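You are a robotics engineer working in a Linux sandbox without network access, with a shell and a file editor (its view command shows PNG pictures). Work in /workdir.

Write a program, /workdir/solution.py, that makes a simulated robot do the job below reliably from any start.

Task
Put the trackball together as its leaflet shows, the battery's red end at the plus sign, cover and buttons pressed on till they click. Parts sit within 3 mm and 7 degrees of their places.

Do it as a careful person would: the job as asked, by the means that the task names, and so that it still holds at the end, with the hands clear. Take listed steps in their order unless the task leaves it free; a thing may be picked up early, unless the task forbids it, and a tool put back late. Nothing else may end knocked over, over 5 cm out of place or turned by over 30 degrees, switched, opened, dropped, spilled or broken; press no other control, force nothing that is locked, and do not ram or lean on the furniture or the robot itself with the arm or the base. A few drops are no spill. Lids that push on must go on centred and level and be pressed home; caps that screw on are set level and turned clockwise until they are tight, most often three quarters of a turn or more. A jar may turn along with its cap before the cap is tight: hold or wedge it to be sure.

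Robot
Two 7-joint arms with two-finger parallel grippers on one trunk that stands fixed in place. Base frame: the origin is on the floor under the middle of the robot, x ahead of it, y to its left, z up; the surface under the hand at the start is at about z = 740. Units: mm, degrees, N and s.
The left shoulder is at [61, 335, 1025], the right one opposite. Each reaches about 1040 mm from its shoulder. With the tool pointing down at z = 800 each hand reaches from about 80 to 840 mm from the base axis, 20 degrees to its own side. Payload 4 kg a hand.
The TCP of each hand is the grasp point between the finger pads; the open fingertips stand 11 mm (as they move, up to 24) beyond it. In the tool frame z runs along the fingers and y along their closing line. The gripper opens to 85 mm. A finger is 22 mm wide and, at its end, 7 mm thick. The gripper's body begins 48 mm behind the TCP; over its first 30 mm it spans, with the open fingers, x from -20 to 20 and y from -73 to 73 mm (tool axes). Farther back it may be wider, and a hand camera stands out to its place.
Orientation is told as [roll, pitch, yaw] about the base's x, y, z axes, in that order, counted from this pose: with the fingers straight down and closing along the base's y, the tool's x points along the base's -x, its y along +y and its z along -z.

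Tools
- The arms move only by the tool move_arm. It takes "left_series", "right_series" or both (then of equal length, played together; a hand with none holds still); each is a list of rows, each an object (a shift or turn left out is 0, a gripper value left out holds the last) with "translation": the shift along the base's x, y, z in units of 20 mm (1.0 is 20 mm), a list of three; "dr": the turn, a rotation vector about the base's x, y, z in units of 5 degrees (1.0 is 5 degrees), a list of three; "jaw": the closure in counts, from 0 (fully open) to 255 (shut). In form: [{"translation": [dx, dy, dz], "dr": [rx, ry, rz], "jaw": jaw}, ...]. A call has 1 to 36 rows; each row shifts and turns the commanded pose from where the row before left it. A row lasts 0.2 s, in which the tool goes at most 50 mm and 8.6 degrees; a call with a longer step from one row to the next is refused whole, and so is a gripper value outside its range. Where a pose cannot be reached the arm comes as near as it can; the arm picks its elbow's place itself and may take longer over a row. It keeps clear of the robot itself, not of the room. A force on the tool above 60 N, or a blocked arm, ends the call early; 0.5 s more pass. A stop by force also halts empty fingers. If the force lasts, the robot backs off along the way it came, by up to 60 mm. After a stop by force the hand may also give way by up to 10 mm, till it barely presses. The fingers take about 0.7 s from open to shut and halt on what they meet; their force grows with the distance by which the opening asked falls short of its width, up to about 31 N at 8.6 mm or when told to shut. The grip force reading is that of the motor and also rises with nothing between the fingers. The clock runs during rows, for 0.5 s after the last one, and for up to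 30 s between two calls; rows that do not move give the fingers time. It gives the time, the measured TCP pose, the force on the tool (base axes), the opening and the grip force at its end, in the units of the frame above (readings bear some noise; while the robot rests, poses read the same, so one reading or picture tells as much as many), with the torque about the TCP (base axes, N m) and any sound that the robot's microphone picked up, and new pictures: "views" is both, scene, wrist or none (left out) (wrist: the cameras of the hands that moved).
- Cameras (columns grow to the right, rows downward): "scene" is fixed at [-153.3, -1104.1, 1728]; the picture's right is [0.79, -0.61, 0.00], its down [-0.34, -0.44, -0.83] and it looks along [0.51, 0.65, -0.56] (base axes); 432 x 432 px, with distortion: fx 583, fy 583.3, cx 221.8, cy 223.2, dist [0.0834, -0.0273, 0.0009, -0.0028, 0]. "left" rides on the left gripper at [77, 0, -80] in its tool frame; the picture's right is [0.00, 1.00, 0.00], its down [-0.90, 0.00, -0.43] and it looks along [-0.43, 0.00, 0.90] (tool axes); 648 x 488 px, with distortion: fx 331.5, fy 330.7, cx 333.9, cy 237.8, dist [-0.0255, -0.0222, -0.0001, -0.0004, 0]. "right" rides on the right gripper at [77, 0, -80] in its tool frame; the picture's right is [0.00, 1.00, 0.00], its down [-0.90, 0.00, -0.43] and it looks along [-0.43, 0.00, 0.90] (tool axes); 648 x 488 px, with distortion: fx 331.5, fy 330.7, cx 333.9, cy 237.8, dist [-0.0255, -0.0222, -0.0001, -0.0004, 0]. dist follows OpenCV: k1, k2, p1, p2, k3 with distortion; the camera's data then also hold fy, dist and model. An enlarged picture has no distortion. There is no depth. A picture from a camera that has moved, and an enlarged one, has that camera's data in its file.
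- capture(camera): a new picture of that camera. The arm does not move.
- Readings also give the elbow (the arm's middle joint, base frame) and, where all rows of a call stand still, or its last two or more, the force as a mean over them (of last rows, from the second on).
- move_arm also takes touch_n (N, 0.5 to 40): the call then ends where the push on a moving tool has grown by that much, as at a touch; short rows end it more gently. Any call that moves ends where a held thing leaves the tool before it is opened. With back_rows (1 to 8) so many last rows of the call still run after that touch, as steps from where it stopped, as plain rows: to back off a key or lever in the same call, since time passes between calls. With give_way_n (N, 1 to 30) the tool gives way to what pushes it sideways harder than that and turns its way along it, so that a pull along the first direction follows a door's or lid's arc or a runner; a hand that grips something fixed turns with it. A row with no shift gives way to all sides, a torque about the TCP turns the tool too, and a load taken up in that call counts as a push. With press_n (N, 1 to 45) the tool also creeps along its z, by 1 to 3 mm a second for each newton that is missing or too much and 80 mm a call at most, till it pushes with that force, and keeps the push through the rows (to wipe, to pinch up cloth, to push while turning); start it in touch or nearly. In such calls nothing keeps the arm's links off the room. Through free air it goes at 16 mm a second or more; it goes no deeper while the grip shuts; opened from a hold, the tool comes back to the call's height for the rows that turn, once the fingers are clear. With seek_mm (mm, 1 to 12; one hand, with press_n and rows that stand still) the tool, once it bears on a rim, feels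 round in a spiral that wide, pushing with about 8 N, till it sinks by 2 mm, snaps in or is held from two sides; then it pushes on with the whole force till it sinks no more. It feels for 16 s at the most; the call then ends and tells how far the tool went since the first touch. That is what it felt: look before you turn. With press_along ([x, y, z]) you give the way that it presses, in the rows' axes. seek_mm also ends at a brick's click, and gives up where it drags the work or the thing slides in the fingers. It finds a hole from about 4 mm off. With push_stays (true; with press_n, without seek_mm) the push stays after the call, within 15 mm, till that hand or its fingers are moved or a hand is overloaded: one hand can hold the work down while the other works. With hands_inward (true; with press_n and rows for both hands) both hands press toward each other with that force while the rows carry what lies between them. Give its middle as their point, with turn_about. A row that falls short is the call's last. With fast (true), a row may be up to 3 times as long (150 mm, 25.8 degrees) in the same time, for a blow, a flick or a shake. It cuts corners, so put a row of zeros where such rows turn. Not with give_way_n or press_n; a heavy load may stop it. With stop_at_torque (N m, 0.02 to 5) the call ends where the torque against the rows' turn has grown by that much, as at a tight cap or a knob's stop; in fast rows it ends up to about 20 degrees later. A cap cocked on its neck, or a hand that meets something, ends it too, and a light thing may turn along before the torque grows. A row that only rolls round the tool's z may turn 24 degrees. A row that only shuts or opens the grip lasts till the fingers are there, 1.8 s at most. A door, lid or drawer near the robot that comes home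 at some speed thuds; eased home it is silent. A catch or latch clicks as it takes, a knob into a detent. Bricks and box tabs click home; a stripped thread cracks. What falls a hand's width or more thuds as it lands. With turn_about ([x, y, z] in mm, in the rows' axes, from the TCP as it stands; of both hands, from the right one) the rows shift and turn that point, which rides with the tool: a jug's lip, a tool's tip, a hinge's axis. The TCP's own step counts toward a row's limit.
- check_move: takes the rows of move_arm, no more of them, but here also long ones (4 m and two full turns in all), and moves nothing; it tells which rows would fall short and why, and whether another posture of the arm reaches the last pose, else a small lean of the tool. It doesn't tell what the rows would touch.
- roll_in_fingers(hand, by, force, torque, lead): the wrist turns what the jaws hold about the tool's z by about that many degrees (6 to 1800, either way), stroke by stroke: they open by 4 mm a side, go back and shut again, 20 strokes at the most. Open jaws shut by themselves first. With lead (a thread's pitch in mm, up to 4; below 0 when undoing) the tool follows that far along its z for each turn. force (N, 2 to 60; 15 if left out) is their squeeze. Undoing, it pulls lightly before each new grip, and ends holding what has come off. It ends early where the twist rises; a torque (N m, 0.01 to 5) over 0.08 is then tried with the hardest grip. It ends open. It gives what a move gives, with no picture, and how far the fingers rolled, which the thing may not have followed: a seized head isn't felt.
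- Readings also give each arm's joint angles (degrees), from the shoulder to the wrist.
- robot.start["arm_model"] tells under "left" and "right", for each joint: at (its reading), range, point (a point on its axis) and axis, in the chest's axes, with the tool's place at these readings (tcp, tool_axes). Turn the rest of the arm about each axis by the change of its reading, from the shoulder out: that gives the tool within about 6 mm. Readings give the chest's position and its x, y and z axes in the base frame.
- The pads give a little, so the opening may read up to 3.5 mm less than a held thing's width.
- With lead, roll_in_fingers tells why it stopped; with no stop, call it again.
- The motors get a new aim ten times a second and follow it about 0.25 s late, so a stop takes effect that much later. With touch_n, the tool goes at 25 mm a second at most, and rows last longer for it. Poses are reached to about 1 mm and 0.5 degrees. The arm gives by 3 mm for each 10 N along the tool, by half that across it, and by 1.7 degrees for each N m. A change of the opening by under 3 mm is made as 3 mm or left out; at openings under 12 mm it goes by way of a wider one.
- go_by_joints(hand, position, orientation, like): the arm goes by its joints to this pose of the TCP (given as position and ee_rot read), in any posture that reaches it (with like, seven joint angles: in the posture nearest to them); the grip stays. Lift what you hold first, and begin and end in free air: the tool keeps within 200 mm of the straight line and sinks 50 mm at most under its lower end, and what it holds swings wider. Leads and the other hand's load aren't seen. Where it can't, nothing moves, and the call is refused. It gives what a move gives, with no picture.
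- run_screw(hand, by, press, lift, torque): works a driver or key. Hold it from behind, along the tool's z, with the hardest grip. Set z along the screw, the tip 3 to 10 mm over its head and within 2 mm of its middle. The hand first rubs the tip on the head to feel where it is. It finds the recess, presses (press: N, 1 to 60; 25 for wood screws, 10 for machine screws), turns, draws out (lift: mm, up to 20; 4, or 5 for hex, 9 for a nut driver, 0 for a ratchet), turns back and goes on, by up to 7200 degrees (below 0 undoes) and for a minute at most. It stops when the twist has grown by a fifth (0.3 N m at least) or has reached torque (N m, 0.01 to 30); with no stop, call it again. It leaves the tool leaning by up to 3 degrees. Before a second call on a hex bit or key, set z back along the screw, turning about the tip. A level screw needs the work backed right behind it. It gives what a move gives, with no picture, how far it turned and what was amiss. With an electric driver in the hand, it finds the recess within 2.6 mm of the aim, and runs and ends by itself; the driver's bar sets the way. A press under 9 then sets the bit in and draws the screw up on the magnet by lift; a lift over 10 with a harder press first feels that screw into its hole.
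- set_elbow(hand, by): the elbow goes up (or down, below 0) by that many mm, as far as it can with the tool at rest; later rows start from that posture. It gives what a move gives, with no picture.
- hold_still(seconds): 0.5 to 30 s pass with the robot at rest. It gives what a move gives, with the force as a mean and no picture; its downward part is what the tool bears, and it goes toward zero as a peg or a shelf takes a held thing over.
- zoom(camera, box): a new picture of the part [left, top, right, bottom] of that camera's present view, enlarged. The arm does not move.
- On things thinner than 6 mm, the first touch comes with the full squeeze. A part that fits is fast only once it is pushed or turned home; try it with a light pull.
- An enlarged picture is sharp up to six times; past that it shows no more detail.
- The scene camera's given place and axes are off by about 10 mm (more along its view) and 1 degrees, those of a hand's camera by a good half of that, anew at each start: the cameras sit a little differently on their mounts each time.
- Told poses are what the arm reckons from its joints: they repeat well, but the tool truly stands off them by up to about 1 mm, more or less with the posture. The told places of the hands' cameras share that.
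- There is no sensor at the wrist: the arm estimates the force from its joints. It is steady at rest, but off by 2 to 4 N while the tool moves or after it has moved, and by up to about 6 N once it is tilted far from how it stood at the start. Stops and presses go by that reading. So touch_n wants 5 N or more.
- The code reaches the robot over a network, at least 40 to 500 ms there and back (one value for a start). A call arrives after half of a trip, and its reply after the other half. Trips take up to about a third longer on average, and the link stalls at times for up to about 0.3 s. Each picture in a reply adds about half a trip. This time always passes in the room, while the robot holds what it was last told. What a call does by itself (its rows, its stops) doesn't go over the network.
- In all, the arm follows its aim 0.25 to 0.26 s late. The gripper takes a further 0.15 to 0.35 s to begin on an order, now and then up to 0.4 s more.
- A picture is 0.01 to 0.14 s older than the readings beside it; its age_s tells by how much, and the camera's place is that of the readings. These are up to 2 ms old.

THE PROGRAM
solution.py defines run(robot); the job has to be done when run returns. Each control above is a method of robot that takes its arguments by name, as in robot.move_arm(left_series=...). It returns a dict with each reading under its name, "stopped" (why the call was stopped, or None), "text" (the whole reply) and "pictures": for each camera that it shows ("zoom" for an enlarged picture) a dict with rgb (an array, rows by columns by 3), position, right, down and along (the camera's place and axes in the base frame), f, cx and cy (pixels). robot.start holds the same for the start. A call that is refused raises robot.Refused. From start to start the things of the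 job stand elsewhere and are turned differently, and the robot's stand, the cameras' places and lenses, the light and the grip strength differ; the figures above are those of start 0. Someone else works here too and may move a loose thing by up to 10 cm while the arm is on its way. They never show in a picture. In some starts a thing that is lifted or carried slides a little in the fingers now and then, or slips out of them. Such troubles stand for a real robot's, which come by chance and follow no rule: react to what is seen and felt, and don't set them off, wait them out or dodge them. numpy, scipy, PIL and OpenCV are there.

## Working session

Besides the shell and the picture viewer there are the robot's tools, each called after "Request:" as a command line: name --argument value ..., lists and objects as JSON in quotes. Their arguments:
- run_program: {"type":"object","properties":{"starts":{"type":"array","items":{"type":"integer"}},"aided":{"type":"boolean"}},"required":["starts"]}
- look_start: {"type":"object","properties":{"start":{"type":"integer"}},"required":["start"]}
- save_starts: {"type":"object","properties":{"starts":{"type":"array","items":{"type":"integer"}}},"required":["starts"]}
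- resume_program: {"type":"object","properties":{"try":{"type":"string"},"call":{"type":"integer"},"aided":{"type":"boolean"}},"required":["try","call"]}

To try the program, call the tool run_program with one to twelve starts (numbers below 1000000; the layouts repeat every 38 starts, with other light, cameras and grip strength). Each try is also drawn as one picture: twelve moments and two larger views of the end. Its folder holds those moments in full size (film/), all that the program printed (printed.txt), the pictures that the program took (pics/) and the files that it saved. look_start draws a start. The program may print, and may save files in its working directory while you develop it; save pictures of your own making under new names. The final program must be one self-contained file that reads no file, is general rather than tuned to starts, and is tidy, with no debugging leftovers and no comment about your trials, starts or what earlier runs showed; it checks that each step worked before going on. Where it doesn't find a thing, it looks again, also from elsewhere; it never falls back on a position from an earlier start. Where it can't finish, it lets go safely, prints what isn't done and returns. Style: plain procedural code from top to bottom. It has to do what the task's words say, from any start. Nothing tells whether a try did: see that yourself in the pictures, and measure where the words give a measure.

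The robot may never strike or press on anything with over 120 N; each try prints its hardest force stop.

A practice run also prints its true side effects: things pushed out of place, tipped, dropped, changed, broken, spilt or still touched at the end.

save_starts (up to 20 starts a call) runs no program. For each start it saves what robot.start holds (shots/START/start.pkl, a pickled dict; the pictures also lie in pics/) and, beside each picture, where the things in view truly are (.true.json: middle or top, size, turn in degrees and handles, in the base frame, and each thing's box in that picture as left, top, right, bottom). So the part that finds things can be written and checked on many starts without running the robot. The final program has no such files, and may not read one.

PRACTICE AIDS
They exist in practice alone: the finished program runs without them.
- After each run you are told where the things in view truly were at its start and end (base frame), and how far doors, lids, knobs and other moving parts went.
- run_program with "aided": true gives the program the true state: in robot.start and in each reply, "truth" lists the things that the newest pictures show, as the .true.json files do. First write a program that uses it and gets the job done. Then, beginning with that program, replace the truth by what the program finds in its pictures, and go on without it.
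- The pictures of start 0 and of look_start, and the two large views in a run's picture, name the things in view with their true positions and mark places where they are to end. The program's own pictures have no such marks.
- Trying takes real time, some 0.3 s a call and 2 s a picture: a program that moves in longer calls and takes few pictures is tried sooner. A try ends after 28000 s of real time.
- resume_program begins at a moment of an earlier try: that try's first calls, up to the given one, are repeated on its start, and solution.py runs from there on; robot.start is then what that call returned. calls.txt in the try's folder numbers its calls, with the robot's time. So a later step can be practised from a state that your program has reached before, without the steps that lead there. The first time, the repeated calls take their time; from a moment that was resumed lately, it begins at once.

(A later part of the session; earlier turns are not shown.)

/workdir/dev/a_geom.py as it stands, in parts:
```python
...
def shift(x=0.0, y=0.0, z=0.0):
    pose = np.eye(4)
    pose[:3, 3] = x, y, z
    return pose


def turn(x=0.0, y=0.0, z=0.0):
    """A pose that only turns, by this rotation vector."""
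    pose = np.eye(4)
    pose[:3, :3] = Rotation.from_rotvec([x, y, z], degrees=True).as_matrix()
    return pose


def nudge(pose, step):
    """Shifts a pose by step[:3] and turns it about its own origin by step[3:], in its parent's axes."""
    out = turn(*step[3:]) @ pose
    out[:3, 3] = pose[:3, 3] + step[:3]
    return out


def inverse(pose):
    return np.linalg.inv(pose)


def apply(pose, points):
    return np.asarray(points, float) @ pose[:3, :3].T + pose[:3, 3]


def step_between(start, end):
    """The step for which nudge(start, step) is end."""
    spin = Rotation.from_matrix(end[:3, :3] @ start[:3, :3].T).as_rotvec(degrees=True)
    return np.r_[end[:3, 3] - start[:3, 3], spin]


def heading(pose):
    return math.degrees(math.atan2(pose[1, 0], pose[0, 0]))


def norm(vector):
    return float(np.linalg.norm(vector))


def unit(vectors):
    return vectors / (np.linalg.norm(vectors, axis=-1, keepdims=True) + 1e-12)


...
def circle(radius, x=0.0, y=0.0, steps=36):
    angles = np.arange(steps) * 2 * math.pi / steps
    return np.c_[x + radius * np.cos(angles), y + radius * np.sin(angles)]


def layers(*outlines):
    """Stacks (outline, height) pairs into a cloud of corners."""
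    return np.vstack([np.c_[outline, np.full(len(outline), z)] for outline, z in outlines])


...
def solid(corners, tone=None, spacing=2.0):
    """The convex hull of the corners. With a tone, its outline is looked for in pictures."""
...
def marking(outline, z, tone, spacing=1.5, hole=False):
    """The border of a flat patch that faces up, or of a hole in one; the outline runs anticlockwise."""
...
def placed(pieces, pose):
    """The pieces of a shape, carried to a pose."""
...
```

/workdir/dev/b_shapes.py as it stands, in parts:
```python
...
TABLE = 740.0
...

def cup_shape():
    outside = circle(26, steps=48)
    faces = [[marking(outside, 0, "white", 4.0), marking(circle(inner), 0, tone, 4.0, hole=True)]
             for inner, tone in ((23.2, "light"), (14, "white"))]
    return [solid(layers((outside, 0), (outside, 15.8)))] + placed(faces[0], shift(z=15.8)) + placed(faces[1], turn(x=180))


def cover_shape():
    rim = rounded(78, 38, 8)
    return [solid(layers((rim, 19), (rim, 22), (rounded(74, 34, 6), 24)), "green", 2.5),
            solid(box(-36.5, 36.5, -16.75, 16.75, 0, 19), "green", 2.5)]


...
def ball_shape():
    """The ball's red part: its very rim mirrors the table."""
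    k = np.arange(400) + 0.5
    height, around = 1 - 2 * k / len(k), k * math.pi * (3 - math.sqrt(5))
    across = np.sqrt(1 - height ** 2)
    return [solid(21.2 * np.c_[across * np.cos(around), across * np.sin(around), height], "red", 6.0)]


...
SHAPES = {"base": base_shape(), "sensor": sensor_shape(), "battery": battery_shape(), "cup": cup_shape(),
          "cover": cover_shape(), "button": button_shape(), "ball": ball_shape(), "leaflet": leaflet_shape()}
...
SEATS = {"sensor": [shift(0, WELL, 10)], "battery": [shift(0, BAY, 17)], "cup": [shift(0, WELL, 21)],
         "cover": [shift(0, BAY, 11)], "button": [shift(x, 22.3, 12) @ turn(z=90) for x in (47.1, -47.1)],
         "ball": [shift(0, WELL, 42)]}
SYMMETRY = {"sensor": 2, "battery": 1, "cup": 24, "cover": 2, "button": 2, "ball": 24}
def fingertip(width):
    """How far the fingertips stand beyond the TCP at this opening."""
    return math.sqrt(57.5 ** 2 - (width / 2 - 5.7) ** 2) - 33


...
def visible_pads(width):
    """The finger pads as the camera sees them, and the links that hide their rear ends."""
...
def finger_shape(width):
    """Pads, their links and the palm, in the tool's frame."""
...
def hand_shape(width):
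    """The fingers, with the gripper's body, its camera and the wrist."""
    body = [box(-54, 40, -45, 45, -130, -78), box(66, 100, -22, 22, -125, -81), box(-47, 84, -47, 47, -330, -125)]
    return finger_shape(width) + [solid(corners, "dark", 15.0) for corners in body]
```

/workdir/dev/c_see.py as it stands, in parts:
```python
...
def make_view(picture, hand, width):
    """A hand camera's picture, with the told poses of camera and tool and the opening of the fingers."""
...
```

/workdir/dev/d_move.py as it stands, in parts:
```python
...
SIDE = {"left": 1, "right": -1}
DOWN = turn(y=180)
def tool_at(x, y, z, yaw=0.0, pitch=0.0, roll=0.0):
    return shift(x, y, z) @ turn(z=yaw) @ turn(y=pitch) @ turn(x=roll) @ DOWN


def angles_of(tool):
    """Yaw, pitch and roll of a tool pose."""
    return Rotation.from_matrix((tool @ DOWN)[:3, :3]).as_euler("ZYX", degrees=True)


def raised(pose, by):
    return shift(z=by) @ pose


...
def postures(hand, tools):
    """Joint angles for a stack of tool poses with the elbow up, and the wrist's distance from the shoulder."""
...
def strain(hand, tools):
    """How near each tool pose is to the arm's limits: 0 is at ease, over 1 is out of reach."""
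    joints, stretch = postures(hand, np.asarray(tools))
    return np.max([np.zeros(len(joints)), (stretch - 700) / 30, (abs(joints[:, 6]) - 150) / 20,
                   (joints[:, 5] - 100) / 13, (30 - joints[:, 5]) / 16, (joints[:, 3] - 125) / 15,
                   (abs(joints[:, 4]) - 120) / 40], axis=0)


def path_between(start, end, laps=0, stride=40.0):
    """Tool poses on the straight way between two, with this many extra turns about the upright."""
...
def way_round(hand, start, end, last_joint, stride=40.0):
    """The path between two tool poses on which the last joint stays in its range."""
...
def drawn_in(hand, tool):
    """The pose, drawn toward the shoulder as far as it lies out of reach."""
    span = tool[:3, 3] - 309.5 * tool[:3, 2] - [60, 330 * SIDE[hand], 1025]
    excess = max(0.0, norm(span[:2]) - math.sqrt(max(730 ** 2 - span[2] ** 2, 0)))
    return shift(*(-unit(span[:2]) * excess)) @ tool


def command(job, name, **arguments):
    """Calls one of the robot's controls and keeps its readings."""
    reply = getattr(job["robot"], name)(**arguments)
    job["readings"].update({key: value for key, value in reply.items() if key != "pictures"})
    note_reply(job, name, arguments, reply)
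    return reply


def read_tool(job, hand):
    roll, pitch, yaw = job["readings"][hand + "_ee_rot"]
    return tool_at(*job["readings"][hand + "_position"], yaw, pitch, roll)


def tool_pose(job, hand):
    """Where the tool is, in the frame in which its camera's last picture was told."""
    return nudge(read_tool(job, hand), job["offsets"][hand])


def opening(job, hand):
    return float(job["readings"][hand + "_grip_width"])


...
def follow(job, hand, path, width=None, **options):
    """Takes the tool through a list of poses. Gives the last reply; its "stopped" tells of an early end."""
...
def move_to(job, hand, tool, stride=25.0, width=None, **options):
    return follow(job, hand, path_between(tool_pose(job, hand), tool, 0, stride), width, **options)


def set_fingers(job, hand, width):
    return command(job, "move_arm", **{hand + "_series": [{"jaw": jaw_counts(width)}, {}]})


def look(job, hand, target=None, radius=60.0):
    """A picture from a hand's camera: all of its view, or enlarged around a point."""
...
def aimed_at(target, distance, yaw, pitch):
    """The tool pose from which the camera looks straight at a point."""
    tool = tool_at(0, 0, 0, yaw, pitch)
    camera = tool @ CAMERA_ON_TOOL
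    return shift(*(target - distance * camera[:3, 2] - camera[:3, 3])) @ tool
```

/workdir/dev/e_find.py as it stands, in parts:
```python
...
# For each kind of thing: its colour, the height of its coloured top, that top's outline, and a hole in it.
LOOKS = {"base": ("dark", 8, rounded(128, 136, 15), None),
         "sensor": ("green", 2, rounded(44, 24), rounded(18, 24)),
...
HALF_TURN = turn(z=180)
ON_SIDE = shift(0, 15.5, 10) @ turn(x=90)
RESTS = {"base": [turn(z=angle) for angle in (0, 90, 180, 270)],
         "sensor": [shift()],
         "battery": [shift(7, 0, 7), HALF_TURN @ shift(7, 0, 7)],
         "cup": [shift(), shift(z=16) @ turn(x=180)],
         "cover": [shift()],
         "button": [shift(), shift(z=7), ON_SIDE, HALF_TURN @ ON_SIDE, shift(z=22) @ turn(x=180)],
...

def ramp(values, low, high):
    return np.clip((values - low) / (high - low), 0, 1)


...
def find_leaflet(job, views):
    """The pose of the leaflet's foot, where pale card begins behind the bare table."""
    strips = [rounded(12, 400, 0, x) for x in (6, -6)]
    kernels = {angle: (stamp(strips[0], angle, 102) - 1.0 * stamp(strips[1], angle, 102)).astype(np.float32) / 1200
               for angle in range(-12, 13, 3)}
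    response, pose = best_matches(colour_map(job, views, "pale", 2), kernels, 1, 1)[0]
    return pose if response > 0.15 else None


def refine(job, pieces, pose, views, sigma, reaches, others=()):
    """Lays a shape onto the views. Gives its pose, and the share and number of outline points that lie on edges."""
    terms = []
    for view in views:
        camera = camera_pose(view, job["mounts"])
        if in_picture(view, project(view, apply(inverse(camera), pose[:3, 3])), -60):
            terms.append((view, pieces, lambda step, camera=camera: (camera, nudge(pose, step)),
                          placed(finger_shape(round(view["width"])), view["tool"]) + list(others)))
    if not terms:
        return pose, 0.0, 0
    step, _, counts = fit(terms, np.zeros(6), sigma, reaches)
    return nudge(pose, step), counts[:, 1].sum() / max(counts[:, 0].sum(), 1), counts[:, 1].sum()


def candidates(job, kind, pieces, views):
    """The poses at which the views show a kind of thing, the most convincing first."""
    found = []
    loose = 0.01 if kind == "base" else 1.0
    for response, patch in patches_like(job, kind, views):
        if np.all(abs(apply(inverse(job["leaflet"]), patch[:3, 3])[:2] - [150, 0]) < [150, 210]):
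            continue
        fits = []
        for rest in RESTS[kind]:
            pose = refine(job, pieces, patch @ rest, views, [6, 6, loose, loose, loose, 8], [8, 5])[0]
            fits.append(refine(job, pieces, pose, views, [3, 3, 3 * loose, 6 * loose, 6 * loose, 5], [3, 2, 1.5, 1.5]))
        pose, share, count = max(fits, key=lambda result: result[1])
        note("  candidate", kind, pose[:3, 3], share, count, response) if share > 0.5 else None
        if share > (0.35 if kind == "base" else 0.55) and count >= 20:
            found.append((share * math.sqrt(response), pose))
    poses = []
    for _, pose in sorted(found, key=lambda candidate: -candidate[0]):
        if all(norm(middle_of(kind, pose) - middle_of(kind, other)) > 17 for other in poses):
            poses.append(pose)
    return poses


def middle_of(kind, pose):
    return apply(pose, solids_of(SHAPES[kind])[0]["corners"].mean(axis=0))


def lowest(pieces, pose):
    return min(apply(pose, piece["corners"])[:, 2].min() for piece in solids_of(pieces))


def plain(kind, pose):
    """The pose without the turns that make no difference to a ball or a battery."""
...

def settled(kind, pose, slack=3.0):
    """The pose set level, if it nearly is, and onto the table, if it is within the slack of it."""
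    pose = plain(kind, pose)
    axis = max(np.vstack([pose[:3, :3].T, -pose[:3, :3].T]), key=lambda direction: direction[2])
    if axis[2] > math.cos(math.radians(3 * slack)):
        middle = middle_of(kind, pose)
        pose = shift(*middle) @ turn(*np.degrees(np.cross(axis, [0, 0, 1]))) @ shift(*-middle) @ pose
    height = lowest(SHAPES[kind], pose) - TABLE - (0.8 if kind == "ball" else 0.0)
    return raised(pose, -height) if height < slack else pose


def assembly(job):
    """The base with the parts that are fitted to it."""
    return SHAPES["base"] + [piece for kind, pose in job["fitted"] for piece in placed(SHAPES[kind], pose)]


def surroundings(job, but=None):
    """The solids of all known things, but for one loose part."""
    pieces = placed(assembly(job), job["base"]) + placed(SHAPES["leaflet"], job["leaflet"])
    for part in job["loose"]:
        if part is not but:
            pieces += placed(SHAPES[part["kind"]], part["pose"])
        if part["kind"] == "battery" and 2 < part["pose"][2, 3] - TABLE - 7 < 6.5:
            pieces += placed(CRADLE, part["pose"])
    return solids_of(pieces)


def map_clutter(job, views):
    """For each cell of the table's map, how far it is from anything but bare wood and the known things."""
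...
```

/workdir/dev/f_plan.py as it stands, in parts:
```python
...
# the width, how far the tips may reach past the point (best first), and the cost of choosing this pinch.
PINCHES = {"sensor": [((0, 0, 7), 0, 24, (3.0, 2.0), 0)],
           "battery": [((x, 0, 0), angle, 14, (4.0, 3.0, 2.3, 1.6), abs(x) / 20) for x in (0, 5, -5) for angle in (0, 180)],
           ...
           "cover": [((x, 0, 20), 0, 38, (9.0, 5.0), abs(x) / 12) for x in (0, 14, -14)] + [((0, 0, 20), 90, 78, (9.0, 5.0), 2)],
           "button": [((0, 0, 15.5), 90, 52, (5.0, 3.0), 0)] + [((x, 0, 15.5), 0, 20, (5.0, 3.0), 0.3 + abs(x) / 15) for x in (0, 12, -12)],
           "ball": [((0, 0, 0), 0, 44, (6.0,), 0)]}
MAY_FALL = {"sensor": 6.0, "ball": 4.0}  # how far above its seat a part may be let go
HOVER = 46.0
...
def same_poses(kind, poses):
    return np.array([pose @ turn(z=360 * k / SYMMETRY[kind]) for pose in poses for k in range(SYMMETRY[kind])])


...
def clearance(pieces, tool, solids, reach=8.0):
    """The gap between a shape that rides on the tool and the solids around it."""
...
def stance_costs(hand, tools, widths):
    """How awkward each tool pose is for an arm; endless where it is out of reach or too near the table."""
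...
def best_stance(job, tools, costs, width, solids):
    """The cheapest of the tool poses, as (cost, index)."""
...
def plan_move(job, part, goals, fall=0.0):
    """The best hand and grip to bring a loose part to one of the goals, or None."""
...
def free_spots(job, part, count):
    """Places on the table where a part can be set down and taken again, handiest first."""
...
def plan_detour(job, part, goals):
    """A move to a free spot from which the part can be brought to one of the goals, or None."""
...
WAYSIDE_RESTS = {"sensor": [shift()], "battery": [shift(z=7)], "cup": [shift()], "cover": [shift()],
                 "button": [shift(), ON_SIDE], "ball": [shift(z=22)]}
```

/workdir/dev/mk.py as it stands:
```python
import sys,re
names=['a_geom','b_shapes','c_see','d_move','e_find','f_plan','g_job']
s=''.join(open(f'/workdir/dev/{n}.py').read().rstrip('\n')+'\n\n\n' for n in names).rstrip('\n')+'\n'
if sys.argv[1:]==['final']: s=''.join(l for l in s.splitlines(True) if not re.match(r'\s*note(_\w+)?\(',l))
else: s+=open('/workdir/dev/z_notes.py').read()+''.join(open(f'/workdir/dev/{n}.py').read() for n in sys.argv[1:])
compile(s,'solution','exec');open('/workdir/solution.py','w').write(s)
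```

```bash
cd /workdir/dev && python3 - <<'EOF'
s=open('b_shapes.py').read()
a=s.index('def cup_shape');b=s.index('def cover_shape')
s=s[:a]+'''def cup_shape():
    wall = circle(26, steps=48)
    return [solid(layers((wall, 0), (wall, 15.5), (circle(25.5, steps=48), 16)), "white", 4.0),
            marking(circle(23), 16, "light", 4.0, hole=True),
            *placed([marking(circle(14), 0, "white", 4.0, hole=True)], turn(x=180))]


'''+s[b:]
s=s.replace('''    """The ball's red part: its very rim mirrors the table."""\n''','').replace("21.2 *","21.7 *")
open('b_shapes.py','w').write(s)

s=open('f_plan.py').read()
s=s.replace('''[((0, 0, 15.5), 90, 52, (5.0, 3.0), 0)] + [((x, 0, 15.5), 0, 20, (5.0, 3.0), 0.3 + abs(x) / 15) for x in (0, 12, -12)]''',
 '''[((x, 0, 16), 0, 20, (4.5, 3.0, 2.0), abs(x) / 25) for x in (0, 12, -12)] + [((0, 0, 16), 90, 52, (5.0, 3.0), 3)]''')
s=s.replace('''"sensor": [((0, 0, 7), 0, 24, (3.0, 2.0), 0)]''','''"sensor": [((0, 0, 6), 0, 24, (3.0, 2.0), 0)]''')
s=s.replace('''MAY_FALL = {"sensor": 6.0, "ball": 4.0}''','''MAY_FALL = {"sensor": 4.0, "button": 5.5, "ball": 4.0}''')
open('f_plan.py','w').write(s)

s=open('e_find.py').read()
s=s.replace('''"base": ("dark", 8,''','''"base": ("dark", 10,''').replace("ON_SIDE = shift(0, 15.5, 10)","ON_SIDE = shift(0, 16, 10)")
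s=s.replace('''        if np.all(abs(apply(inverse(job["leaflet"]), patch[:3, 3])[:2] - [150, 0]) < [150, 210]):''',
 '''        if any(np.all(abs(apply(inverse(foot), patch[:3, 3])[:2] - [150, 0]) < [150, 210]) for foot in job["leaflets"]):''')
s=s.replace('''    return pose if response > 0.15 else None''','''    return [pose] if response > 0.15 else []''').replace('''"""The pose of the leaflet's foot, where pale card begins behind the bare table."""''','''"""The pose of the leaflet's foot, where pale card begins behind the bare table, as a list of one or none."""''')
s=s.replace('''placed(assembly(job), job["base"]) + placed(SHAPES["leaflet"], job["leaflet"])''','''placed(assembly(job), job["base"]) + [piece for foot in job["leaflets"] for piece in placed(SHAPES["leaflet"], foot)]''')
a=s.index('def settled');b=s.index('def assembly')
s=s[:a]+'''def settled(kind, pose, slack):
    """The pose set level, if it nearly is, and onto what bears it, if it is within the slack of that."""
    pose = plain(kind, pose)
    axis = max(np.vstack([pose[:3, :3].T, -pose[:3, :3].T]), key=lambda direction: direction[2])
    if axis[2] > math.cos(math.radians(8)):
        middle = middle_of(kind, pose)
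        pose = shift(*middle) @ turn(*np.degrees(np.cross(axis, [0, 0, 1]))) @ shift(*-middle) @ pose
    gaps = lowest(SHAPES[kind], pose) - TABLE - np.array(SUPPORTS[kind])
    gap = gaps[abs(gaps).argmin()]
    return raised(pose, -gap) if abs(gap) < slack or gaps[0] < 0 else pose


'''+s[b:]
s=s.replace('''

def ramp(''','''# How far a thing's lowest point is above the table: on the table, and in its cradle, holder or stand.
SUPPORTS = {"sensor": [0.3], "battery": [0, 4], "cup": [0], "cover": [0], "button": [0, 7], "ball": [0.3, 4.3]}


def ramp(''',1)
s=s.replace('''def refine(job, pieces, pose, views, sigma, reaches, others=()):''','''def refine(job, pieces, pose, views, sigma, reaches, others=()):''')
open('e_find.py','w').write(s)

s=open('d_move.py').read()
s=s.replace('''    note_reply(job, name, arguments, reply)
''','''    job["clicks"] += any(sound in str(reply.get("heard")) for sound in ("snap", "click"))
    note_reply(job, name, arguments, reply)
''')
open('d_move.py','w').write(s)
EOF
cat > g_job.py <<'EOF'
# ---------------------------------------------------------------------------
# Looking over the table
# ---------------------------------------------------------------------------

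ORDER = ["sensor", "battery", "cup", "cover", "button", "button", "ball"]

# Tool poses for the left hand (x, y, z, yaw, pitch), mirrored for the right: two rounds of looks from different places.
ROUNDS = [[(580, 300, 990, 25, 8), (620, 130, 960, 10, 6), (560, -40, 980, 0, 3)],
          [(500, 360, 960, 30, 0), (480, 160, 950, 15, 0), (470, -30, 950, 0, 0), (640, 60, 930, 20, -8), (690, 240, 950, 10, -5)]]


def parking(hand):
    return tool_at(380, 470 * SIDE[hand], 1050, 55 * SIDE[hand])


def route(job, hand, goal, load, width, but):
    """Tool poses up, across and down to a goal, over everything that is known to stand in the way."""
    start = tool_pose(job, hand)
    solids = surroundings(job, but) if job["base"] is not None else []
    pieces = hand_shape(round(max(opening(job, hand), width or 0))) + list(load)
    floor = max(start[2, 3], goal[2, 3])
    if not load and norm(start[:2, 3] - goal[:2, 3]) > 110:
        floor = max(floor, TABLE + 135)
    for height in floor + np.arange(0, 200, 12):
        first, last = raised(start, height - start[2, 3]), raised(goal, height - goal[2, 3])
        across = way_round(hand, first, last, job["readings"][hand + "_joint angles"][6], 15.0 if load else 35.0)
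        if all(clearance(pieces, drawn_in(hand, tool), solids) > 5 for tool in across[:-1]):
            break
    rise = path_between(start, first, 0, 15.0 if load else 30.0) if height > start[2, 3] + 1 else []
    sink = path_between(last, goal, 0, 15.0 if load else 25.0) if height > goal[2, 3] + 1 else []
    return [drawn_in(hand, tool) for tool in (rise + across + sink)[:-1]] + [goal]


def travel(job, hand, goal, load=(), width=None, but=None):
    """Takes a hand to a pose, with the other one out of its way. Tells whether it arrived."""
    if job["working"] not in (hand, None):
        park(job, job["working"])
    job["working"] = hand
    for _ in range(3):
        reply = follow(job, hand, route(job, hand, goal, load, width, but), width)
        miss = step_between(tool_pose(job, hand), goal)
        note("  MISS", hand, miss, job["readings"][hand + "_joint angles"]) if norm(miss) > 3 else None
        if reply["stopped"] or norm(miss) < 3:
            return not reply["stopped"]
    return False


def swing_to_parking(job, hand):
    """Brings an arm to its parking place by its joints, the elbow up and the wrist unwound."""
    tool = parking(hand)
    yaw, pitch, roll = angles_of(tool)
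    try:
        command(job, "go_by_joints", hand=hand, position=tool[:3, 3].tolist(), orientation=[roll, pitch, yaw],
                like=postures(hand, tool[None])[0][0].tolist())
    except job["robot"].Refused:
        note("  go_by_joints refused", hand)
        travel(job, hand, tool)


def park(job, hand):
    job["working"] = hand
    if not travel(job, hand, parking(hand), width=85):
        tool = tool_pose(job, hand)
        travel(job, hand, drawn_in(hand, shift(-60, 0, 1020 - tool[2, 3]) @ tool))
        swing_to_parking(job, hand)
    job["working"] = None


def look_round(job, hand, stations):
    views = []
    for x, y, z, yaw, pitch in stations:
        travel(job, hand, tool_at(x, y * SIDE[hand], z, yaw * SIDE[hand], pitch), width=85)
        views.append(look(job, hand))
    return views


def look_at_base(job, hand, count):
    """Pictures of the base from several sides, beginning with the side that the camera is on."""
    middle, side = raised(job["base"], 16)[:3, 3], SIDE[hand]
    azimuth = math.degrees(math.atan2(middle[1] - 330 * side, middle[0] - 60))
    stations = []
    for yaw in (30, 90, 150, 210):
        tools = [aimed_at(middle, 215, azimuth + side * yaw, pitch) for pitch in (0, -10, 10, -20, 20, -30)]
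        stations += [tool for tool in tools if strain(hand, [tool])[0] < 0.9
                     and clearance(hand_shape(85), tool, surroundings(job), 20) > 15][:1]
    views = []
    while stations and len(views) < count:
        rolls = postures(hand, np.array(stations))[0][:, 6]
        if travel(job, hand, stations.pop(abs(rolls - job["readings"][hand + "_joint angles"][6]).argmin()), width=85):
            views.append(look(job, hand))
    return views


def mount_from_pads(views):
    """A first idea of how a camera sits on its hand, from where it sees the finger pads."""
    terms = []
    for view in views:
        pads, links = visible_pads(round(view["width"], 1))
        terms.append((view, pads, lambda mount: (nudge(CAMERA_ON_TOOL, mount), shift()), links))
    return fit(terms, np.zeros(6), [5, 5, 8, 0.3, 0.3, 0.3], [14, 12, 8, 5, 5])[0]


def calibrate(job, hand, views):
    """Finds how a camera sits on its hand, by looking at the base from several sides. Tells whether the looks agree."""
    views, fits = views + look_at_base(job, hand, 4), []
    for rest in RESTS["base"]:
        base = job["base"] @ rest
        terms = [(view, SHAPES["base"], lambda p, view=view: (view["tool"] @ nudge(CAMERA_ON_TOOL, p[:6]), nudge(base, np.r_[p[6:8], 0, 0, 0, p[8]])),
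                  placed(finger_shape(85), view["tool"])) for view in views]
        params, _, counts = fit(terms, np.r_[job["mounts"][hand], 0, 0, 0], [5, 5, 5, 1, 1, 1, 5, 5, 3], [8, 6, 4, 4, 2, 2, 1, 1, 1])
        fits.append((params[:6], nudge(base, np.r_[params[6:8], 0, 0, 0, params[8]]), counts))
    mount, base, counts = max(fits, key=lambda result: result[2][:, 1].sum())
    shares = [on_edge / points for points, on_edge in counts if points > 80]
    note("calibrate", hand, mount, shares, [result[2][:, 1].sum() for result in fits])
    agreed = len(shares) >= 2 and min(shares) > 0.5
    if agreed:
        job["mounts"][hand], job["base"] = mount, base
        job["calibrated"].add(hand)
    return agreed


def missing(job):
    """The kinds of the parts that are still to be fitted, in the leaflet's order."""
    kinds = list(ORDER)
    for kind, _ in job["fitted"]:
        kinds.remove(kind)
    return kinds


def survey(job, thorough):
    """Looks over the table with both hands and notes where things are. Tells whether it found the base."""
    views = []
    for hand in sorted(SIDE, key=lambda hand: hand != job["working"]):
        own = look_round(job, hand, ROUNDS[0] + ROUNDS[1] * thorough)
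        if hand not in job["calibrated"]:
            job["mounts"][hand] = mount_from_pads(own)
        views += own
    job["leaflets"] = find_leaflet(job, views) or job["leaflets"]
    bases = candidates(job, "base", assembly(job), views)
    if not bases or not (job["leaflets"] or thorough):
        return False
    job["base"], job["loose"] = bases[0], []
    for hand in sorted(set(SIDE) - job["calibrated"], key=lambda hand: hand != job["working"]):
        if not calibrate(job, hand, [view for view in views if view["hand"] == hand]):
            return False
    if not measure_base(job, views):
        return False
    for kind in dict.fromkeys(missing(job)):
        fitted = [middle_of(kind, job["base"] @ pose) for other, pose in job["fitted"] if other == kind]
        poses = [pose for pose in candidates(job, kind, SHAPES[kind], views)
                 if all(norm(middle_of(kind, pose) - middle) > 15 for middle in fitted)]
        job["loose"] += [{"kind": kind, "pose": settled(kind, pose, 3.5), "clicked": False} for pose in poses[:missing(job).count(kind)]]
    job["room"] = map_clutter(job, views)
    note_state(job)
    return True


def measure_base(job, views, load=()):
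    """Measures the base again, near where it was. Tells whether it is there."""
    others = list(load) + [piece for kind, pose in job["fitted"] for piece in placed(SHAPES[kind], job["base"] @ pose)]
    others += [piece for part in job["loose"] if not load for piece in placed(SHAPES[part["kind"]], part["pose"])]
    pose = refine(job, SHAPES["base"], job["base"], views, [3, 3, 0.3, 0.1, 0.1, 2], [6, 4], others)[0]
    pose, share, count = refine(job, SHAPES["base"], pose, views, [2, 2, 0.3, 0.1, 0.1, 1], [2, 1, 1], others)
    note("  base", step_between(job["base"], pose), share, count)
    if share < 0.55 or count < 25:
        return False
    job["base"] = shift(*pose[:2, 3], TABLE) @ turn(z=heading(pose))
    return True


def measure_part(job, kind, pose, views, others):
    """A part's pose near the given one, and the share of its outline that bears it out."""
    pose = refine(job, SHAPES[kind], pose, views, [4, 4, 2, 3, 3, 6], [7, 5, 3], others)[0]
    pose, share, count = refine(job, SHAPES[kind], pose, views, [3, 3, 3, 5, 5, 4], [2.5, 2, 1.5, 1.5], others)
    return plain(kind, pose), share if count >= 15 else 0.0


def track(job, part, views):
    """Measures a loose part again; it is taken to rest level where that fits as well. Tells whether it is there."""
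    kind, others = part["kind"], surroundings(job, part)
    pose, share = measure_part(job, kind, part["pose"], views, others)
    level, level_share, _ = refine(job, SHAPES[kind], settled(kind, pose, 2.0), views, [2, 2, 0.01, 0.01, 0.01, 2], [2, 1.5, 1.5], others)
    note("  track", kind, len(views), step_between(part["pose"], pose), share, step_between(pose, level), level_share)
    if share > 0.5:
        part["pose"] = plain(kind, level) if level_share > share - 0.2 else pose
    return share > 0.5


# ---------------------------------------------------------------------------
# Taking a part and letting it go
# ---------------------------------------------------------------------------


def backed_off(tool, by):
    """The pose from which the fingers come down on either side of a part, this much higher."""
    closing = tool[:3, 1]
    way = np.array([0, 0, 1]) - closing * closing[2]
    return shift(*(way * by / way[2])) @ tool


def side_view(job, hand, hover, width):
    """A pose near the hovering one, from which the camera sees the same place at another angle."""
    solids = surroundings(job)
    for x, y in [(-60, 0), (-35, 50), (-35, -50), (0, 60), (0, -60), (35, 45), (35, -45), (60, 0)]:
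        tool = shift(*(turn(z=angles_of(hover)[0] + 180)[:3, :3] @ [x, y, 30])) @ hover
        if strain(hand, [tool])[0] < 0.9 and clearance(hand_shape(width), tool, solids, 12) > 10:
            return tool
    return drawn_in(hand, raised(hover, 60))


def roomy_opening(tool, width, solids):
    """The widest opening, up to 7 mm a side more than the part, that leaves the fingers clear."""
    least = min(clearance(finger_shape(min(width + 5, 85)), tool, solids), 3.0)
    for extra in (14, 11, 8):
        if clearance(finger_shape(min(width + extra, 85)), tool, solids) >= least - 0.01:
            return min(width + extra, 85)
    return min(width + 5, 85)


def holding(job, plan):
    return -4.5 < opening(job, plan["hand"]) - plan["width"] < 2.0


def pick(job, plan):
    """Takes a part as planned and lifts it, noting its pose in the tool's frame. Tells whether it has it."""
    part, hand, width = plan["part"], plan["hand"], plan["width"]
    kind, planned = part["kind"], part["pose"]
    grip = inverse(planned) @ plan["start"] @ plan["grip"]
    wide = roomy_opening(planned @ grip, width, surroundings(job, part))
    travel(job, hand, side_view(job, hand, backed_off(planned @ grip, HOVER), wide), width=wide)
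    views = [look(job, hand, middle_of(kind, planned), 70)]
    job["sure"] = track(job, part, views)
    if job["sure"]:
        travel(job, hand, backed_off(part["pose"] @ grip, HOVER), but=part)
        views.append(look(job, hand, middle_of(kind, part["pose"]), 50))
        job["sure"] = track(job, part, views[1:]) and track(job, part, views)
    tool = part["pose"] @ grip
    if not job["sure"] or norm(step_between(planned @ grip, tool)) > 9:
        return False
    note("  pick at", part["pose"][:3, 3], heading(part["pose"]), "open", wide, truth_of(job, kind))
    if not move_to(job, hand, backed_off(tool, 20), touch_n=10)["stopped"]:
        move_to(job, hand, tool, 10.0, touch_n=10)
    note("  down", step_between(tool, tool_pose(job, hand)))
    if norm(tool[:3, 3] - tool_pose(job, hand)[:3, 3]) < 2.5:
        set_fingers(job, hand, 0)
        note("  closed", opening(job, hand))
        if holding(job, plan):
            plan["held"] = shift(*(inverse(tool_pose(job, hand)) @ tool)[:3, 3] * [1, 0, 1]) @ inverse(plan["grip"])
            move_to(job, hand, backed_off(tool, 40), 10.0)
            job["sure"] = holding(job, plan)
            return job["sure"]
        set_fingers(job, hand, wide)
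    job["failed grips"].append((hand, tool))
    job["sure"] = False
    move_to(job, hand, backed_off(tool_pose(job, hand), HOVER))
    return False


def measure_held(job, plan):
    """Measures how the part lies in the fingers now. Tells whether it was seen there."""
    kind, hand, held = plan["part"]["kind"], plan["hand"], plan["held"]
    view = look(job, hand, middle_of(kind, tool_pose(job, hand) @ held), 50)
    camera, fingers = nudge(CAMERA_ON_TOOL, job["mounts"][hand]), finger_shape(round(view["width"]))
    pinch = shift(z=fingertip(plan["width"]) - 5)
    slides = [(0, 0, 0)] + [(x, z, angle) for x in (0, -6, 6) for z in (0, 6) for angle in (0, -12, 12, -25, 25)][1:]
    best = (0.0, held)
    for x, z, angle in slides:
        start = shift(x, 0, z) @ pinch @ turn(y=angle) @ inverse(pinch) @ held
        term = (view, SHAPES[kind], lambda step: (camera, nudge(start, step)), fingers)
        step, _, counts = fit([term], np.zeros(6), [3, 0.7, 1.0 if kind == "ball" else 2.5, 0.7, 4, 1.5], [5, 4, 2.5, 1.5, 1.5])
        best = max(best, (counts[0, 1] / max(counts[0, 0], 20), nudge(start, step)), key=lambda result: result[0])
        if best[0] > 0.72:
            break
    note("  held", step_between(held, best[1]), best[0], (x, z, angle), truth_of(job, kind, view["tool"] @ best[1]))
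    if best[0] > 0.45:
        plan["held"] = best[1]
    return best[0] > 0.45 and holding(job, plan)


def carry(job, plan, pose):
    """Carries the held part to a pose. Tells whether it got there with it."""
    load = placed(SHAPES[plan["part"]["kind"]], plan["held"])
    return travel(job, plan["hand"], pose @ inverse(plan["held"]), load, but=plan["part"]) and holding(job, plan)


def lower(job, hand, tool):
    """Lowers the tool toward a pose till it touches, and takes the push off again."""
    if not move_to(job, hand, tool, 5.0, touch_n=7)["stopped"]:
        shortfall = step_between(tool, tool_pose(job, hand))[:3]
        if norm(shortfall) > 1.2:
            command(job, "move_arm", **{hand + "_series": [{"translation": (shortfall / 20).tolist()}]})


def let_go(job, plan):
    """Opens the fingers a little and draws them up."""
    hand = plan["hand"]
    plan["part"]["pose"] = plain(plan["part"]["kind"], tool_pose(job, hand) @ plan["held"])
    set_fingers(job, hand, plan["width"] + 5)
    move_to(job, hand, backed_off(tool_pose(job, hand), 40), 10.0)


def set_down(job, plan, goals):
    """Sets the held part down at the handiest of the goals, or where it is."""
    hand, part = plan["hand"], plan["part"]
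    tools = np.array(goals) @ inverse(plan["held"])
    costs = stance_costs(hand, raised(tools, 3), plan["width"]) + np.linalg.norm(tools[:, :3, 3] - tool_pose(job, hand)[:3, 3], axis=1) / 200
    goal = goals[best_stance(job, raised(tools, 3), costs, plan["width"], surroundings(job, part))[1]]
    note("  set down", goal[:3, 3])
    if carry(job, plan, raised(goal, 35)) and measure_held(job, plan):
        carry(job, plan, raised(goal, 12))
    if holding(job, plan):
        tool = tool_pose(job, hand)
        lower(job, hand, raised(tool, goal[2, 3] - (tool @ plan["held"])[2, 3] - 3))
        let_go(job, plan)


def put_back(job, plan):
    """Sets the held part down where it came from, or else on a free spot."""
    part = plan["part"]
    spots = [shift(*spot) @ turn(z=angle) @ WAYSIDE_RESTS[part["kind"]][0] for spot in free_spots(job, part, 3) for angle in range(0, 360, 30)]
    set_down(job, plan, [plan["start"]] * (not on_base(job, plan["start"])) + spots)


def on_base(job, pose):
    return bool(np.all(abs((inverse(job["base"]) @ pose)[:2, 3]) < 75))


# ---------------------------------------------------------------------------
# Fitting a part
# ---------------------------------------------------------------------------

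ENTRY = {"sensor": 12, "battery": 17, "cup": 9, "cover": 17, "button": 9, "ball": 16}  # clear of its seat's walls, this high
PRESS_AT = {"cover": 24, "button": 22}  # the parts that click, and the height of their tops
HIDDEN_BY = {"sensor": "cup", "battery": "cover"}


def free_seats(job, kind):
    return [job["base"] @ seat for seat in SEATS[kind]
            if not any(other == kind and norm(seat[:3, 3] - pose[:3, 3]) < 9 for other, pose in job["fitted"])]


def misfit(kind, pose, seat):
    """How far a part is from a seat, in mm and in degrees."""
    spin = min((step_between(plain(kind, same), pose)[3:] for same in same_poses(kind, [seat])), key=norm)
    return norm(middle_of(kind, pose) - middle_of(kind, seat)), norm(spin[:2] if SYMMETRY[kind] > 2 else spin)


def seat_under(job, part, distance, angle):
    """The free seat that a loose part is within this distance and angle of, or None."""
    for seat in free_seats(job, part["kind"]):
        if np.all(np.array(misfit(part["kind"], part["pose"], seat)) < [distance, angle]):
            return seat
    return None


def least_fall(job, plan, tool):
    """How far above its seat the part has to be let go for the fingers to stay clear; None if that is too far."""
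    solids, most = surroundings(job, plan["part"]), MAY_FALL.get(plan["part"]["kind"], 0.0)
    if stance_costs(plan["hand"], raised(tool, most)[None], plan["width"])[0] == np.inf:
        return None
    for fall, gap in [(fall, 1.0) for fall in np.arange(0, most, 1.0)] + [(most, -0.5)]:
        if clearance(hand_shape(min(plan["width"] + 5, 85)), raised(tool, fall), solids) > gap:
            return fall
    return None


def insert(job, plan):
    """Brings the held part into its seat, measuring part and base on the way. Tells whether it went in."""
    kind, hand = plan["part"]["kind"], plan["hand"]
    seat = inverse(job["base"]) @ plan["goal"]
    clear = max(ENTRY[kind] + 10, TABLE + 40 - lowest(SHAPES[kind], plan["goal"]))
    for aside in (0, 0, 1.5, -1.5):
        for height in (clear, ENTRY[kind] + 3):
            if not (carry(job, plan, raised(job["base"] @ seat, height)) and measure_held(job, plan)):
                return False
            view = look(job, hand)
            job["sure"] = measure_base(job, [view], placed(SHAPES[kind], view["tool"] @ plan["held"]))
            tool = job["base"] @ seat @ inverse(plan["held"])
            fall = least_fall(job, plan, tool)
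            if fall is None or not job["sure"]:
                return False
        tool = shift(*(aside * unit(tool[:3, 0] * [1, 1, 0]))) @ tool
        move_to(job, hand, raised(tool, ENTRY[kind] + 1), touch_n=8)
        lower(job, hand, raised(tool, fall or -4))
        height = tool_pose(job, hand)[2, 3] - tool[2, 3]
        note("  lowered", step_between(tool, tool_pose(job, hand)), "fall", fall, job["readings"][hand + "_ft_force"])
        if not holding(job, plan):
            return False
        if height < max(fall + 1.5, 4.0):
            return True
    return False


def pressing_pose(job, hand, part, along):
    """The tool pose at which the shut fingertips meet a part's top, this far along it from the middle."""
    point = apply(part["pose"], [along, 0, PRESS_AT[part["kind"]]])
    tools = np.array([shift(*point) @ turn(z=heading(part["pose"]) + yaw) @ shift(11 * np.sign(lean)) @ turn(y=lean) @ DOWN
                      @ shift(11 * np.sign(lean), 0, -fingertip(0)) for yaw in (0, 90, 180, 270) for lean in (0, 8, -8, 16, -16, 24, -24)])
    costs = stance_costs(hand, tools, 0) + [norm(step_between(tool_pose(job, hand), tool)[3:]) / 300 for tool in tools]
    cost, best = best_stance(job, tools, costs, 0, surroundings(job, part))
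    return tools[best] if cost < np.inf else None


def press(job, hand, tool, limit):
    """Presses straight down from a pose till a click is heard or the force has reached the limit, and eases off again."""
    clicks, idle = job["clicks"], np.array(job["readings"][hand + "_ft_force"], float)
    gone, force = np.zeros(3), np.zeros(3)
    while job["clicks"] == clicks and force[2] < limit and gone[2] > -48:
        step = np.r_[np.sign(force[:2]) * np.maximum(abs(force[:2]) - 2.5, 0) / 4, -4.0 if force[2] < limit - 12 else -2.5]
        reply = command(job, "move_arm", **{hand + "_series": [{"translation": (step / 20).tolist()}, {}]})
        gone, force = gone + step, reply[hand + "_ft_force"] - idle
        note("    press", force, step_between(tool, tool_pose(job, hand))[:3])
        if reply["stopped"]:
            break
    command(job, "move_arm", **{hand + "_series": [{"translation": ((-gone + [0, 0, 15]) / 80).tolist()}] * 4})
    return job["clicks"] > clicks


def click_in(job, part):
    """Presses a part that lies in its seat till it clicks: in the middle, then toward its ends."""
    for along, limit in ((0, 33), (12, 36), (-12, 36), (0, 42)):
        for hand in sorted(SIDE, key=lambda hand: hand != job["working"]):
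            tool = None if part["clicked"] else pressing_pose(job, hand, part, along)
            if tool is not None and travel(job, hand, raised(tool, 20), width=0):
                set_fingers(job, hand, 0)
                move_to(job, hand, raised(tool, 3), 10.0, touch_n=8)
                part["clicked"] = press(job, hand, tool, limit)
                break


def inspect(job, part):
    """Measures the base and a part on it, and sees that the fitted parts are still in place."""
    hand = job["working"] or "left"
    views = look_at_base(job, hand, 2)
    job["sure"] = measure_base(job, views)
    if job["sure"]:
        pose, share = measure_part(job, part["kind"], part["pose"], views, surroundings(job, part))
        note("  inspect", part["kind"], share, [misfit(part["kind"], pose, job["base"] @ seat) for seat in SEATS[part["kind"]]], truth_of(job, part["kind"], pose))
        part["pose"], job["sure"] = pose, share > 0.5
    return job["sure"]


def finish(job, part):
    """Checks a part that has been let go in its seat, presses it home if it clicks, and notes it as fitted."""
    kind = part["kind"]
    if not inspect(job, part):
        return
    if kind in PRESS_AT and not part["clicked"] and seat_under(job, part, 6.0, 12.0) is not None:
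        click_in(job, part)
        if not (part["clicked"] and inspect(job, part)):
            return
    seat = seat_under(job, part, *((6.0, 12.0) if part["clicked"] else (2.6, 6.0)))
    if seat is not None:
        job["loose"] = [other for other in job["loose"] if other is not part]
        job["fitted"].append((kind, inverse(job["base"]) @ seat))


def plan_for(job, kind):
    """The best way to bring a part of a kind to its seat, or else toward it; None if there is none."""
    parts, seats = [part for part in job["loose"] if part["kind"] == kind], free_seats(job, kind)
    plans = [plan for plan in (plan_move(job, part, seats, MAY_FALL.get(kind, 0.0)) for part in parts) if plan]
    plans = plans or [plan for plan in (plan_detour(job, part, seats) for part in parts) if plan]
    return min(plans, key=lambda plan: plan["cost"], default=None)


def advance(job, kind):
    """One attempt at fitting a part of a kind."""
    for part in job["loose"]:
        if part["kind"] == kind and not part.get("checked") and seat_under(job, part, 5.0, 12.0) is not None:
            part["checked"] = True
            return finish(job, part)
    plan = plan_for(job, kind)
    job["sure"] = plan is not None
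    note("PLAN", kind, *([plan["hand"], plan["width"], angles_of(plan["start"] @ plan["grip"]), angles_of(plan["goal"] @ plan["grip"]), inverse(plan["grip"])[:3, 3], plan["cost"], plan.get("detour")] if plan else []))
    if plan is None or not pick(job, plan):
        return
    clicks, part = job["clicks"], plan["part"]
    if plan.get("detour"):
        set_down(job, plan, [plan["goal"]])
    elif insert(job, plan):
        let_go(job, plan)
        part.update(clicked=job["clicks"] > clicks, checked=True)
        finish(job, part)
    elif holding(job, plan):
        put_back(job, plan)
    else:
        job["sure"] = False


def run(robot):
    job = {"robot": robot, "readings": dict(robot.start), "working": None, "calibrated": set(), "sure": False, "clicks": 0,
           "mounts": {hand: np.zeros(6) for hand in SIDE}, "offsets": {hand: np.zeros(6) for hand in SIDE},
           "base": None, "leaflets": [], "loose": [], "fitted": [], "failed grips": []}
    job["biases"] = {hand: make_view(robot.start["pictures"][hand], hand, 0)["tool"][:3, 3] - read_tool(job, hand)[:3, 3] for hand in SIDE}
    for hand in SIDE:
        swing_to_parking(job, hand)
    setbacks, fruitless = 0, 0
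    while missing(job) and setbacks < 12 and fruitless < 3:
        kind, fitted = missing(job)[0], len(job["fitted"])
        if not job["sure"]:
            job["sure"] = survey(job, fruitless > 0) and any(part["kind"] == kind for part in job["loose"])
            fruitless = 0 if job["sure"] else fruitless + 1
        if job["sure"]:
            advance(job, kind)
        setbacks = setbacks + 1 if len(job["fitted"]) <= fitted else 0
        note("SETBACK", kind) if setbacks else None
    if job["working"]:
        park(job, job["working"])
    print("Not fitted: " + ", ".join(missing(job)) if missing(job) else "The trackball is assembled.")
EOF
cat > z_notes.py <<'EOF'


import pickle
np.set_printoptions(precision=2, suppress=True, linewidth=200)
LOG = {"views": 0, "clock": 0.0, "file": open("notes.txt", "w")}
def fmt(a):
    if isinstance(a, float): return "%.2f" % a
    if isinstance(a, list):
        try: return str(np.array(a, float)).replace("\n", "")
        except Exception: return str(a)
    return str(a)
def note(*args):
    print("%6.1f v%d" % (LOG["clock"], LOG["views"]), *map(fmt, args), flush=True, file=LOG["file"])
    if args[0] in ("SETBACK",): print(LOG["clock"], *args)
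def note_view(job, view):
    v = {k: view[k] for k in view if k != "rgb"}
    v.update(rgb=cv2.imencode(".png", view["rgb"])[1], clock=LOG["clock"], mounts={h: m.copy() for h, m in job["mounts"].items()}, base=job["base"],
             fitted=list(job["fitted"]), loose=[dict(p) for p in job["loose"]], leaflets=job["leaflets"], truth=job["readings"].get("truth"))
    with open("views.pkl", "ab") as f: pickle.dump(v, f)
    LOG["views"] += 1
def note_reply(job, name, arguments, reply):
    LOG["clock"] = reply.get("clock", LOG["clock"])
    odd = [l[:260] for l in reply["text"].split("\n") if name not in ("capture", "zoom") and not l.startswith(("left", "right", "clock", "chest")) and l.strip()]
    if odd: note("    [%s]" % name, odd)
def note_state(job):
    note("base", job["base"][:3, 3], heading(job["base"]), "leaflet", [f[:2, 3] for f in job["leaflets"]])
    for p in job["loose"]: note("  ", p["kind"], p["pose"][:3, 3], heading(p["pose"]), "up", p["pose"][2, :3])
NAMES = {"sensor": "sensor board", "battery": "blue battery", "cup": "bearing cup", "cover": "palm cover", "button": "click button", "ball": "trackball ball"}
MID = {"sensor": 5, "battery": 0, "cup": 8, "cover": 12, "button": 11, "ball": 0}
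def truth_of(job, kind, pose=None):
    T = [t for t in job["readings"].get("truth") or [] if NAMES[kind].split()[-1] == t["name"].split()[-1]]
    if not T: return ""
    if pose is None: return [(t["centre"], t["yaw"], t["tilt"]) for t in T]
    c = apply(pose, [0, 0, MID[kind]]); t = min(T, key=lambda t: norm(c - t["centre"]))
    return "ERR %s tilt true %s est %.1f" % (c - t["centre"], t["tilt"], math.degrees(math.asin(abs(pose[2, 0])) if kind == "battery" else math.acos(np.clip(pose[2, 2], -1, 1))))
EOF
python3 mk.py && sed -n 1,40p t9.py
```

```text
from dbg import *
import time
G=load('a_geom','b_shapes','c_see','d_move','e_find','f_plan');globals().update({k:v for k,v in G.items() if k[0]!='_'})
KIND={'trackball base':'base','sensor board':'sensor','blue battery':'battery','bearing cup':'cup','palm cover':'cover','click button':'button','trackball ball':'ball'}
def layout(s):
    th={}
    for c in ['scene','left','right']:
        for o in json.load(open(f'/workdir/shots/{s}/pics/000_{c}.true.json'))['things']: th[(o['name'],tuple(o['centre']))]=o
    job={'loose':[],'fitted':[],'failed grips':[],'room':np.full(MAP_SIZE,99.),'leaflet':None}
    for o in th.values():
        k=KIND.get(o['name'])
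        if o['name']=='trackball leaflet': job['leaflet']=shift(o['centre'][0]-96,o['centre'][1],740)
        if not k: continue
        P=shift(*o['centre'][:2],o['centre'][2] if k in('ball','battery') else o['foot_top_z'][0])@turn(z=o['yaw']+(90 if k=='button' else 0))
        if k=='button' and o['tilt']>80: P=shift(*o['centre'][:2],750)@turn(z={567:-59,601:-28.5}[o['centre'][0]] if s==10 else 7)@turn(x=90)@shift(z=-11)
        if k=='base': job['base']=P
        else: job['loose'].append({'kind':k,'pose':plain(k,P)})
    if job['leaflet'] is None: job['leaflet']=shift(max(job['base'][0,3]+85,max(p['pose'][0,3] for p in job['loose'])+24),job['base'][1,3],740)
    return job
if __name__=='__main__':
  for s in map(int,sys.argv[1:]) if sys.argv[1:] else range(38):
    job=layout(s);out=[];t0=time.time()
    for k in ['sensor','battery','cup','cover','button','button','ball']:
        seats=[S for S in SEATS[k] if not any(f==k and norm(S[:3,3]-p[:3,3])<9 for f,p in job['fitted'])]
        parts=[p for p in job['loose'] if p['kind']==k]
        if not parts: out.append(k[:3]+' ?');continue
        goals=[job['base']@S for S in seats]
        pl=[x for x in (plan_move(job,p,goals,MAY_FALL.get(k,0)) for p in parts) if x];tag=''
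        if not pl: pl=[x for x in (plan_detour(job,p,goals) for p in parts) if x];tag='D'
        if not pl: out.append(k[:3]+' NONE');part=parts[0];rel=seats[0]
        else:
            b=min(pl,key=lambda x:x['cost']);part=b['part'];rel=inverse(job['base'])@b['goal'] if not tag else seats[0]
            out.append('%s%s %s w%d %.0f/%.0f c%.1f'%(k[:3],tag,b['hand'][0],b['width'],angles_of(b['start']@b['grip'])[1],angles_of(b['goal']@b['grip'])[1],b['cost']))
        job['loose']=[p for p in job['loose'] if p is not part];job['fitted'].append((k,rel))
    print(s,'|'.join(out),round(time.time()-t0,1),flush=True)
```

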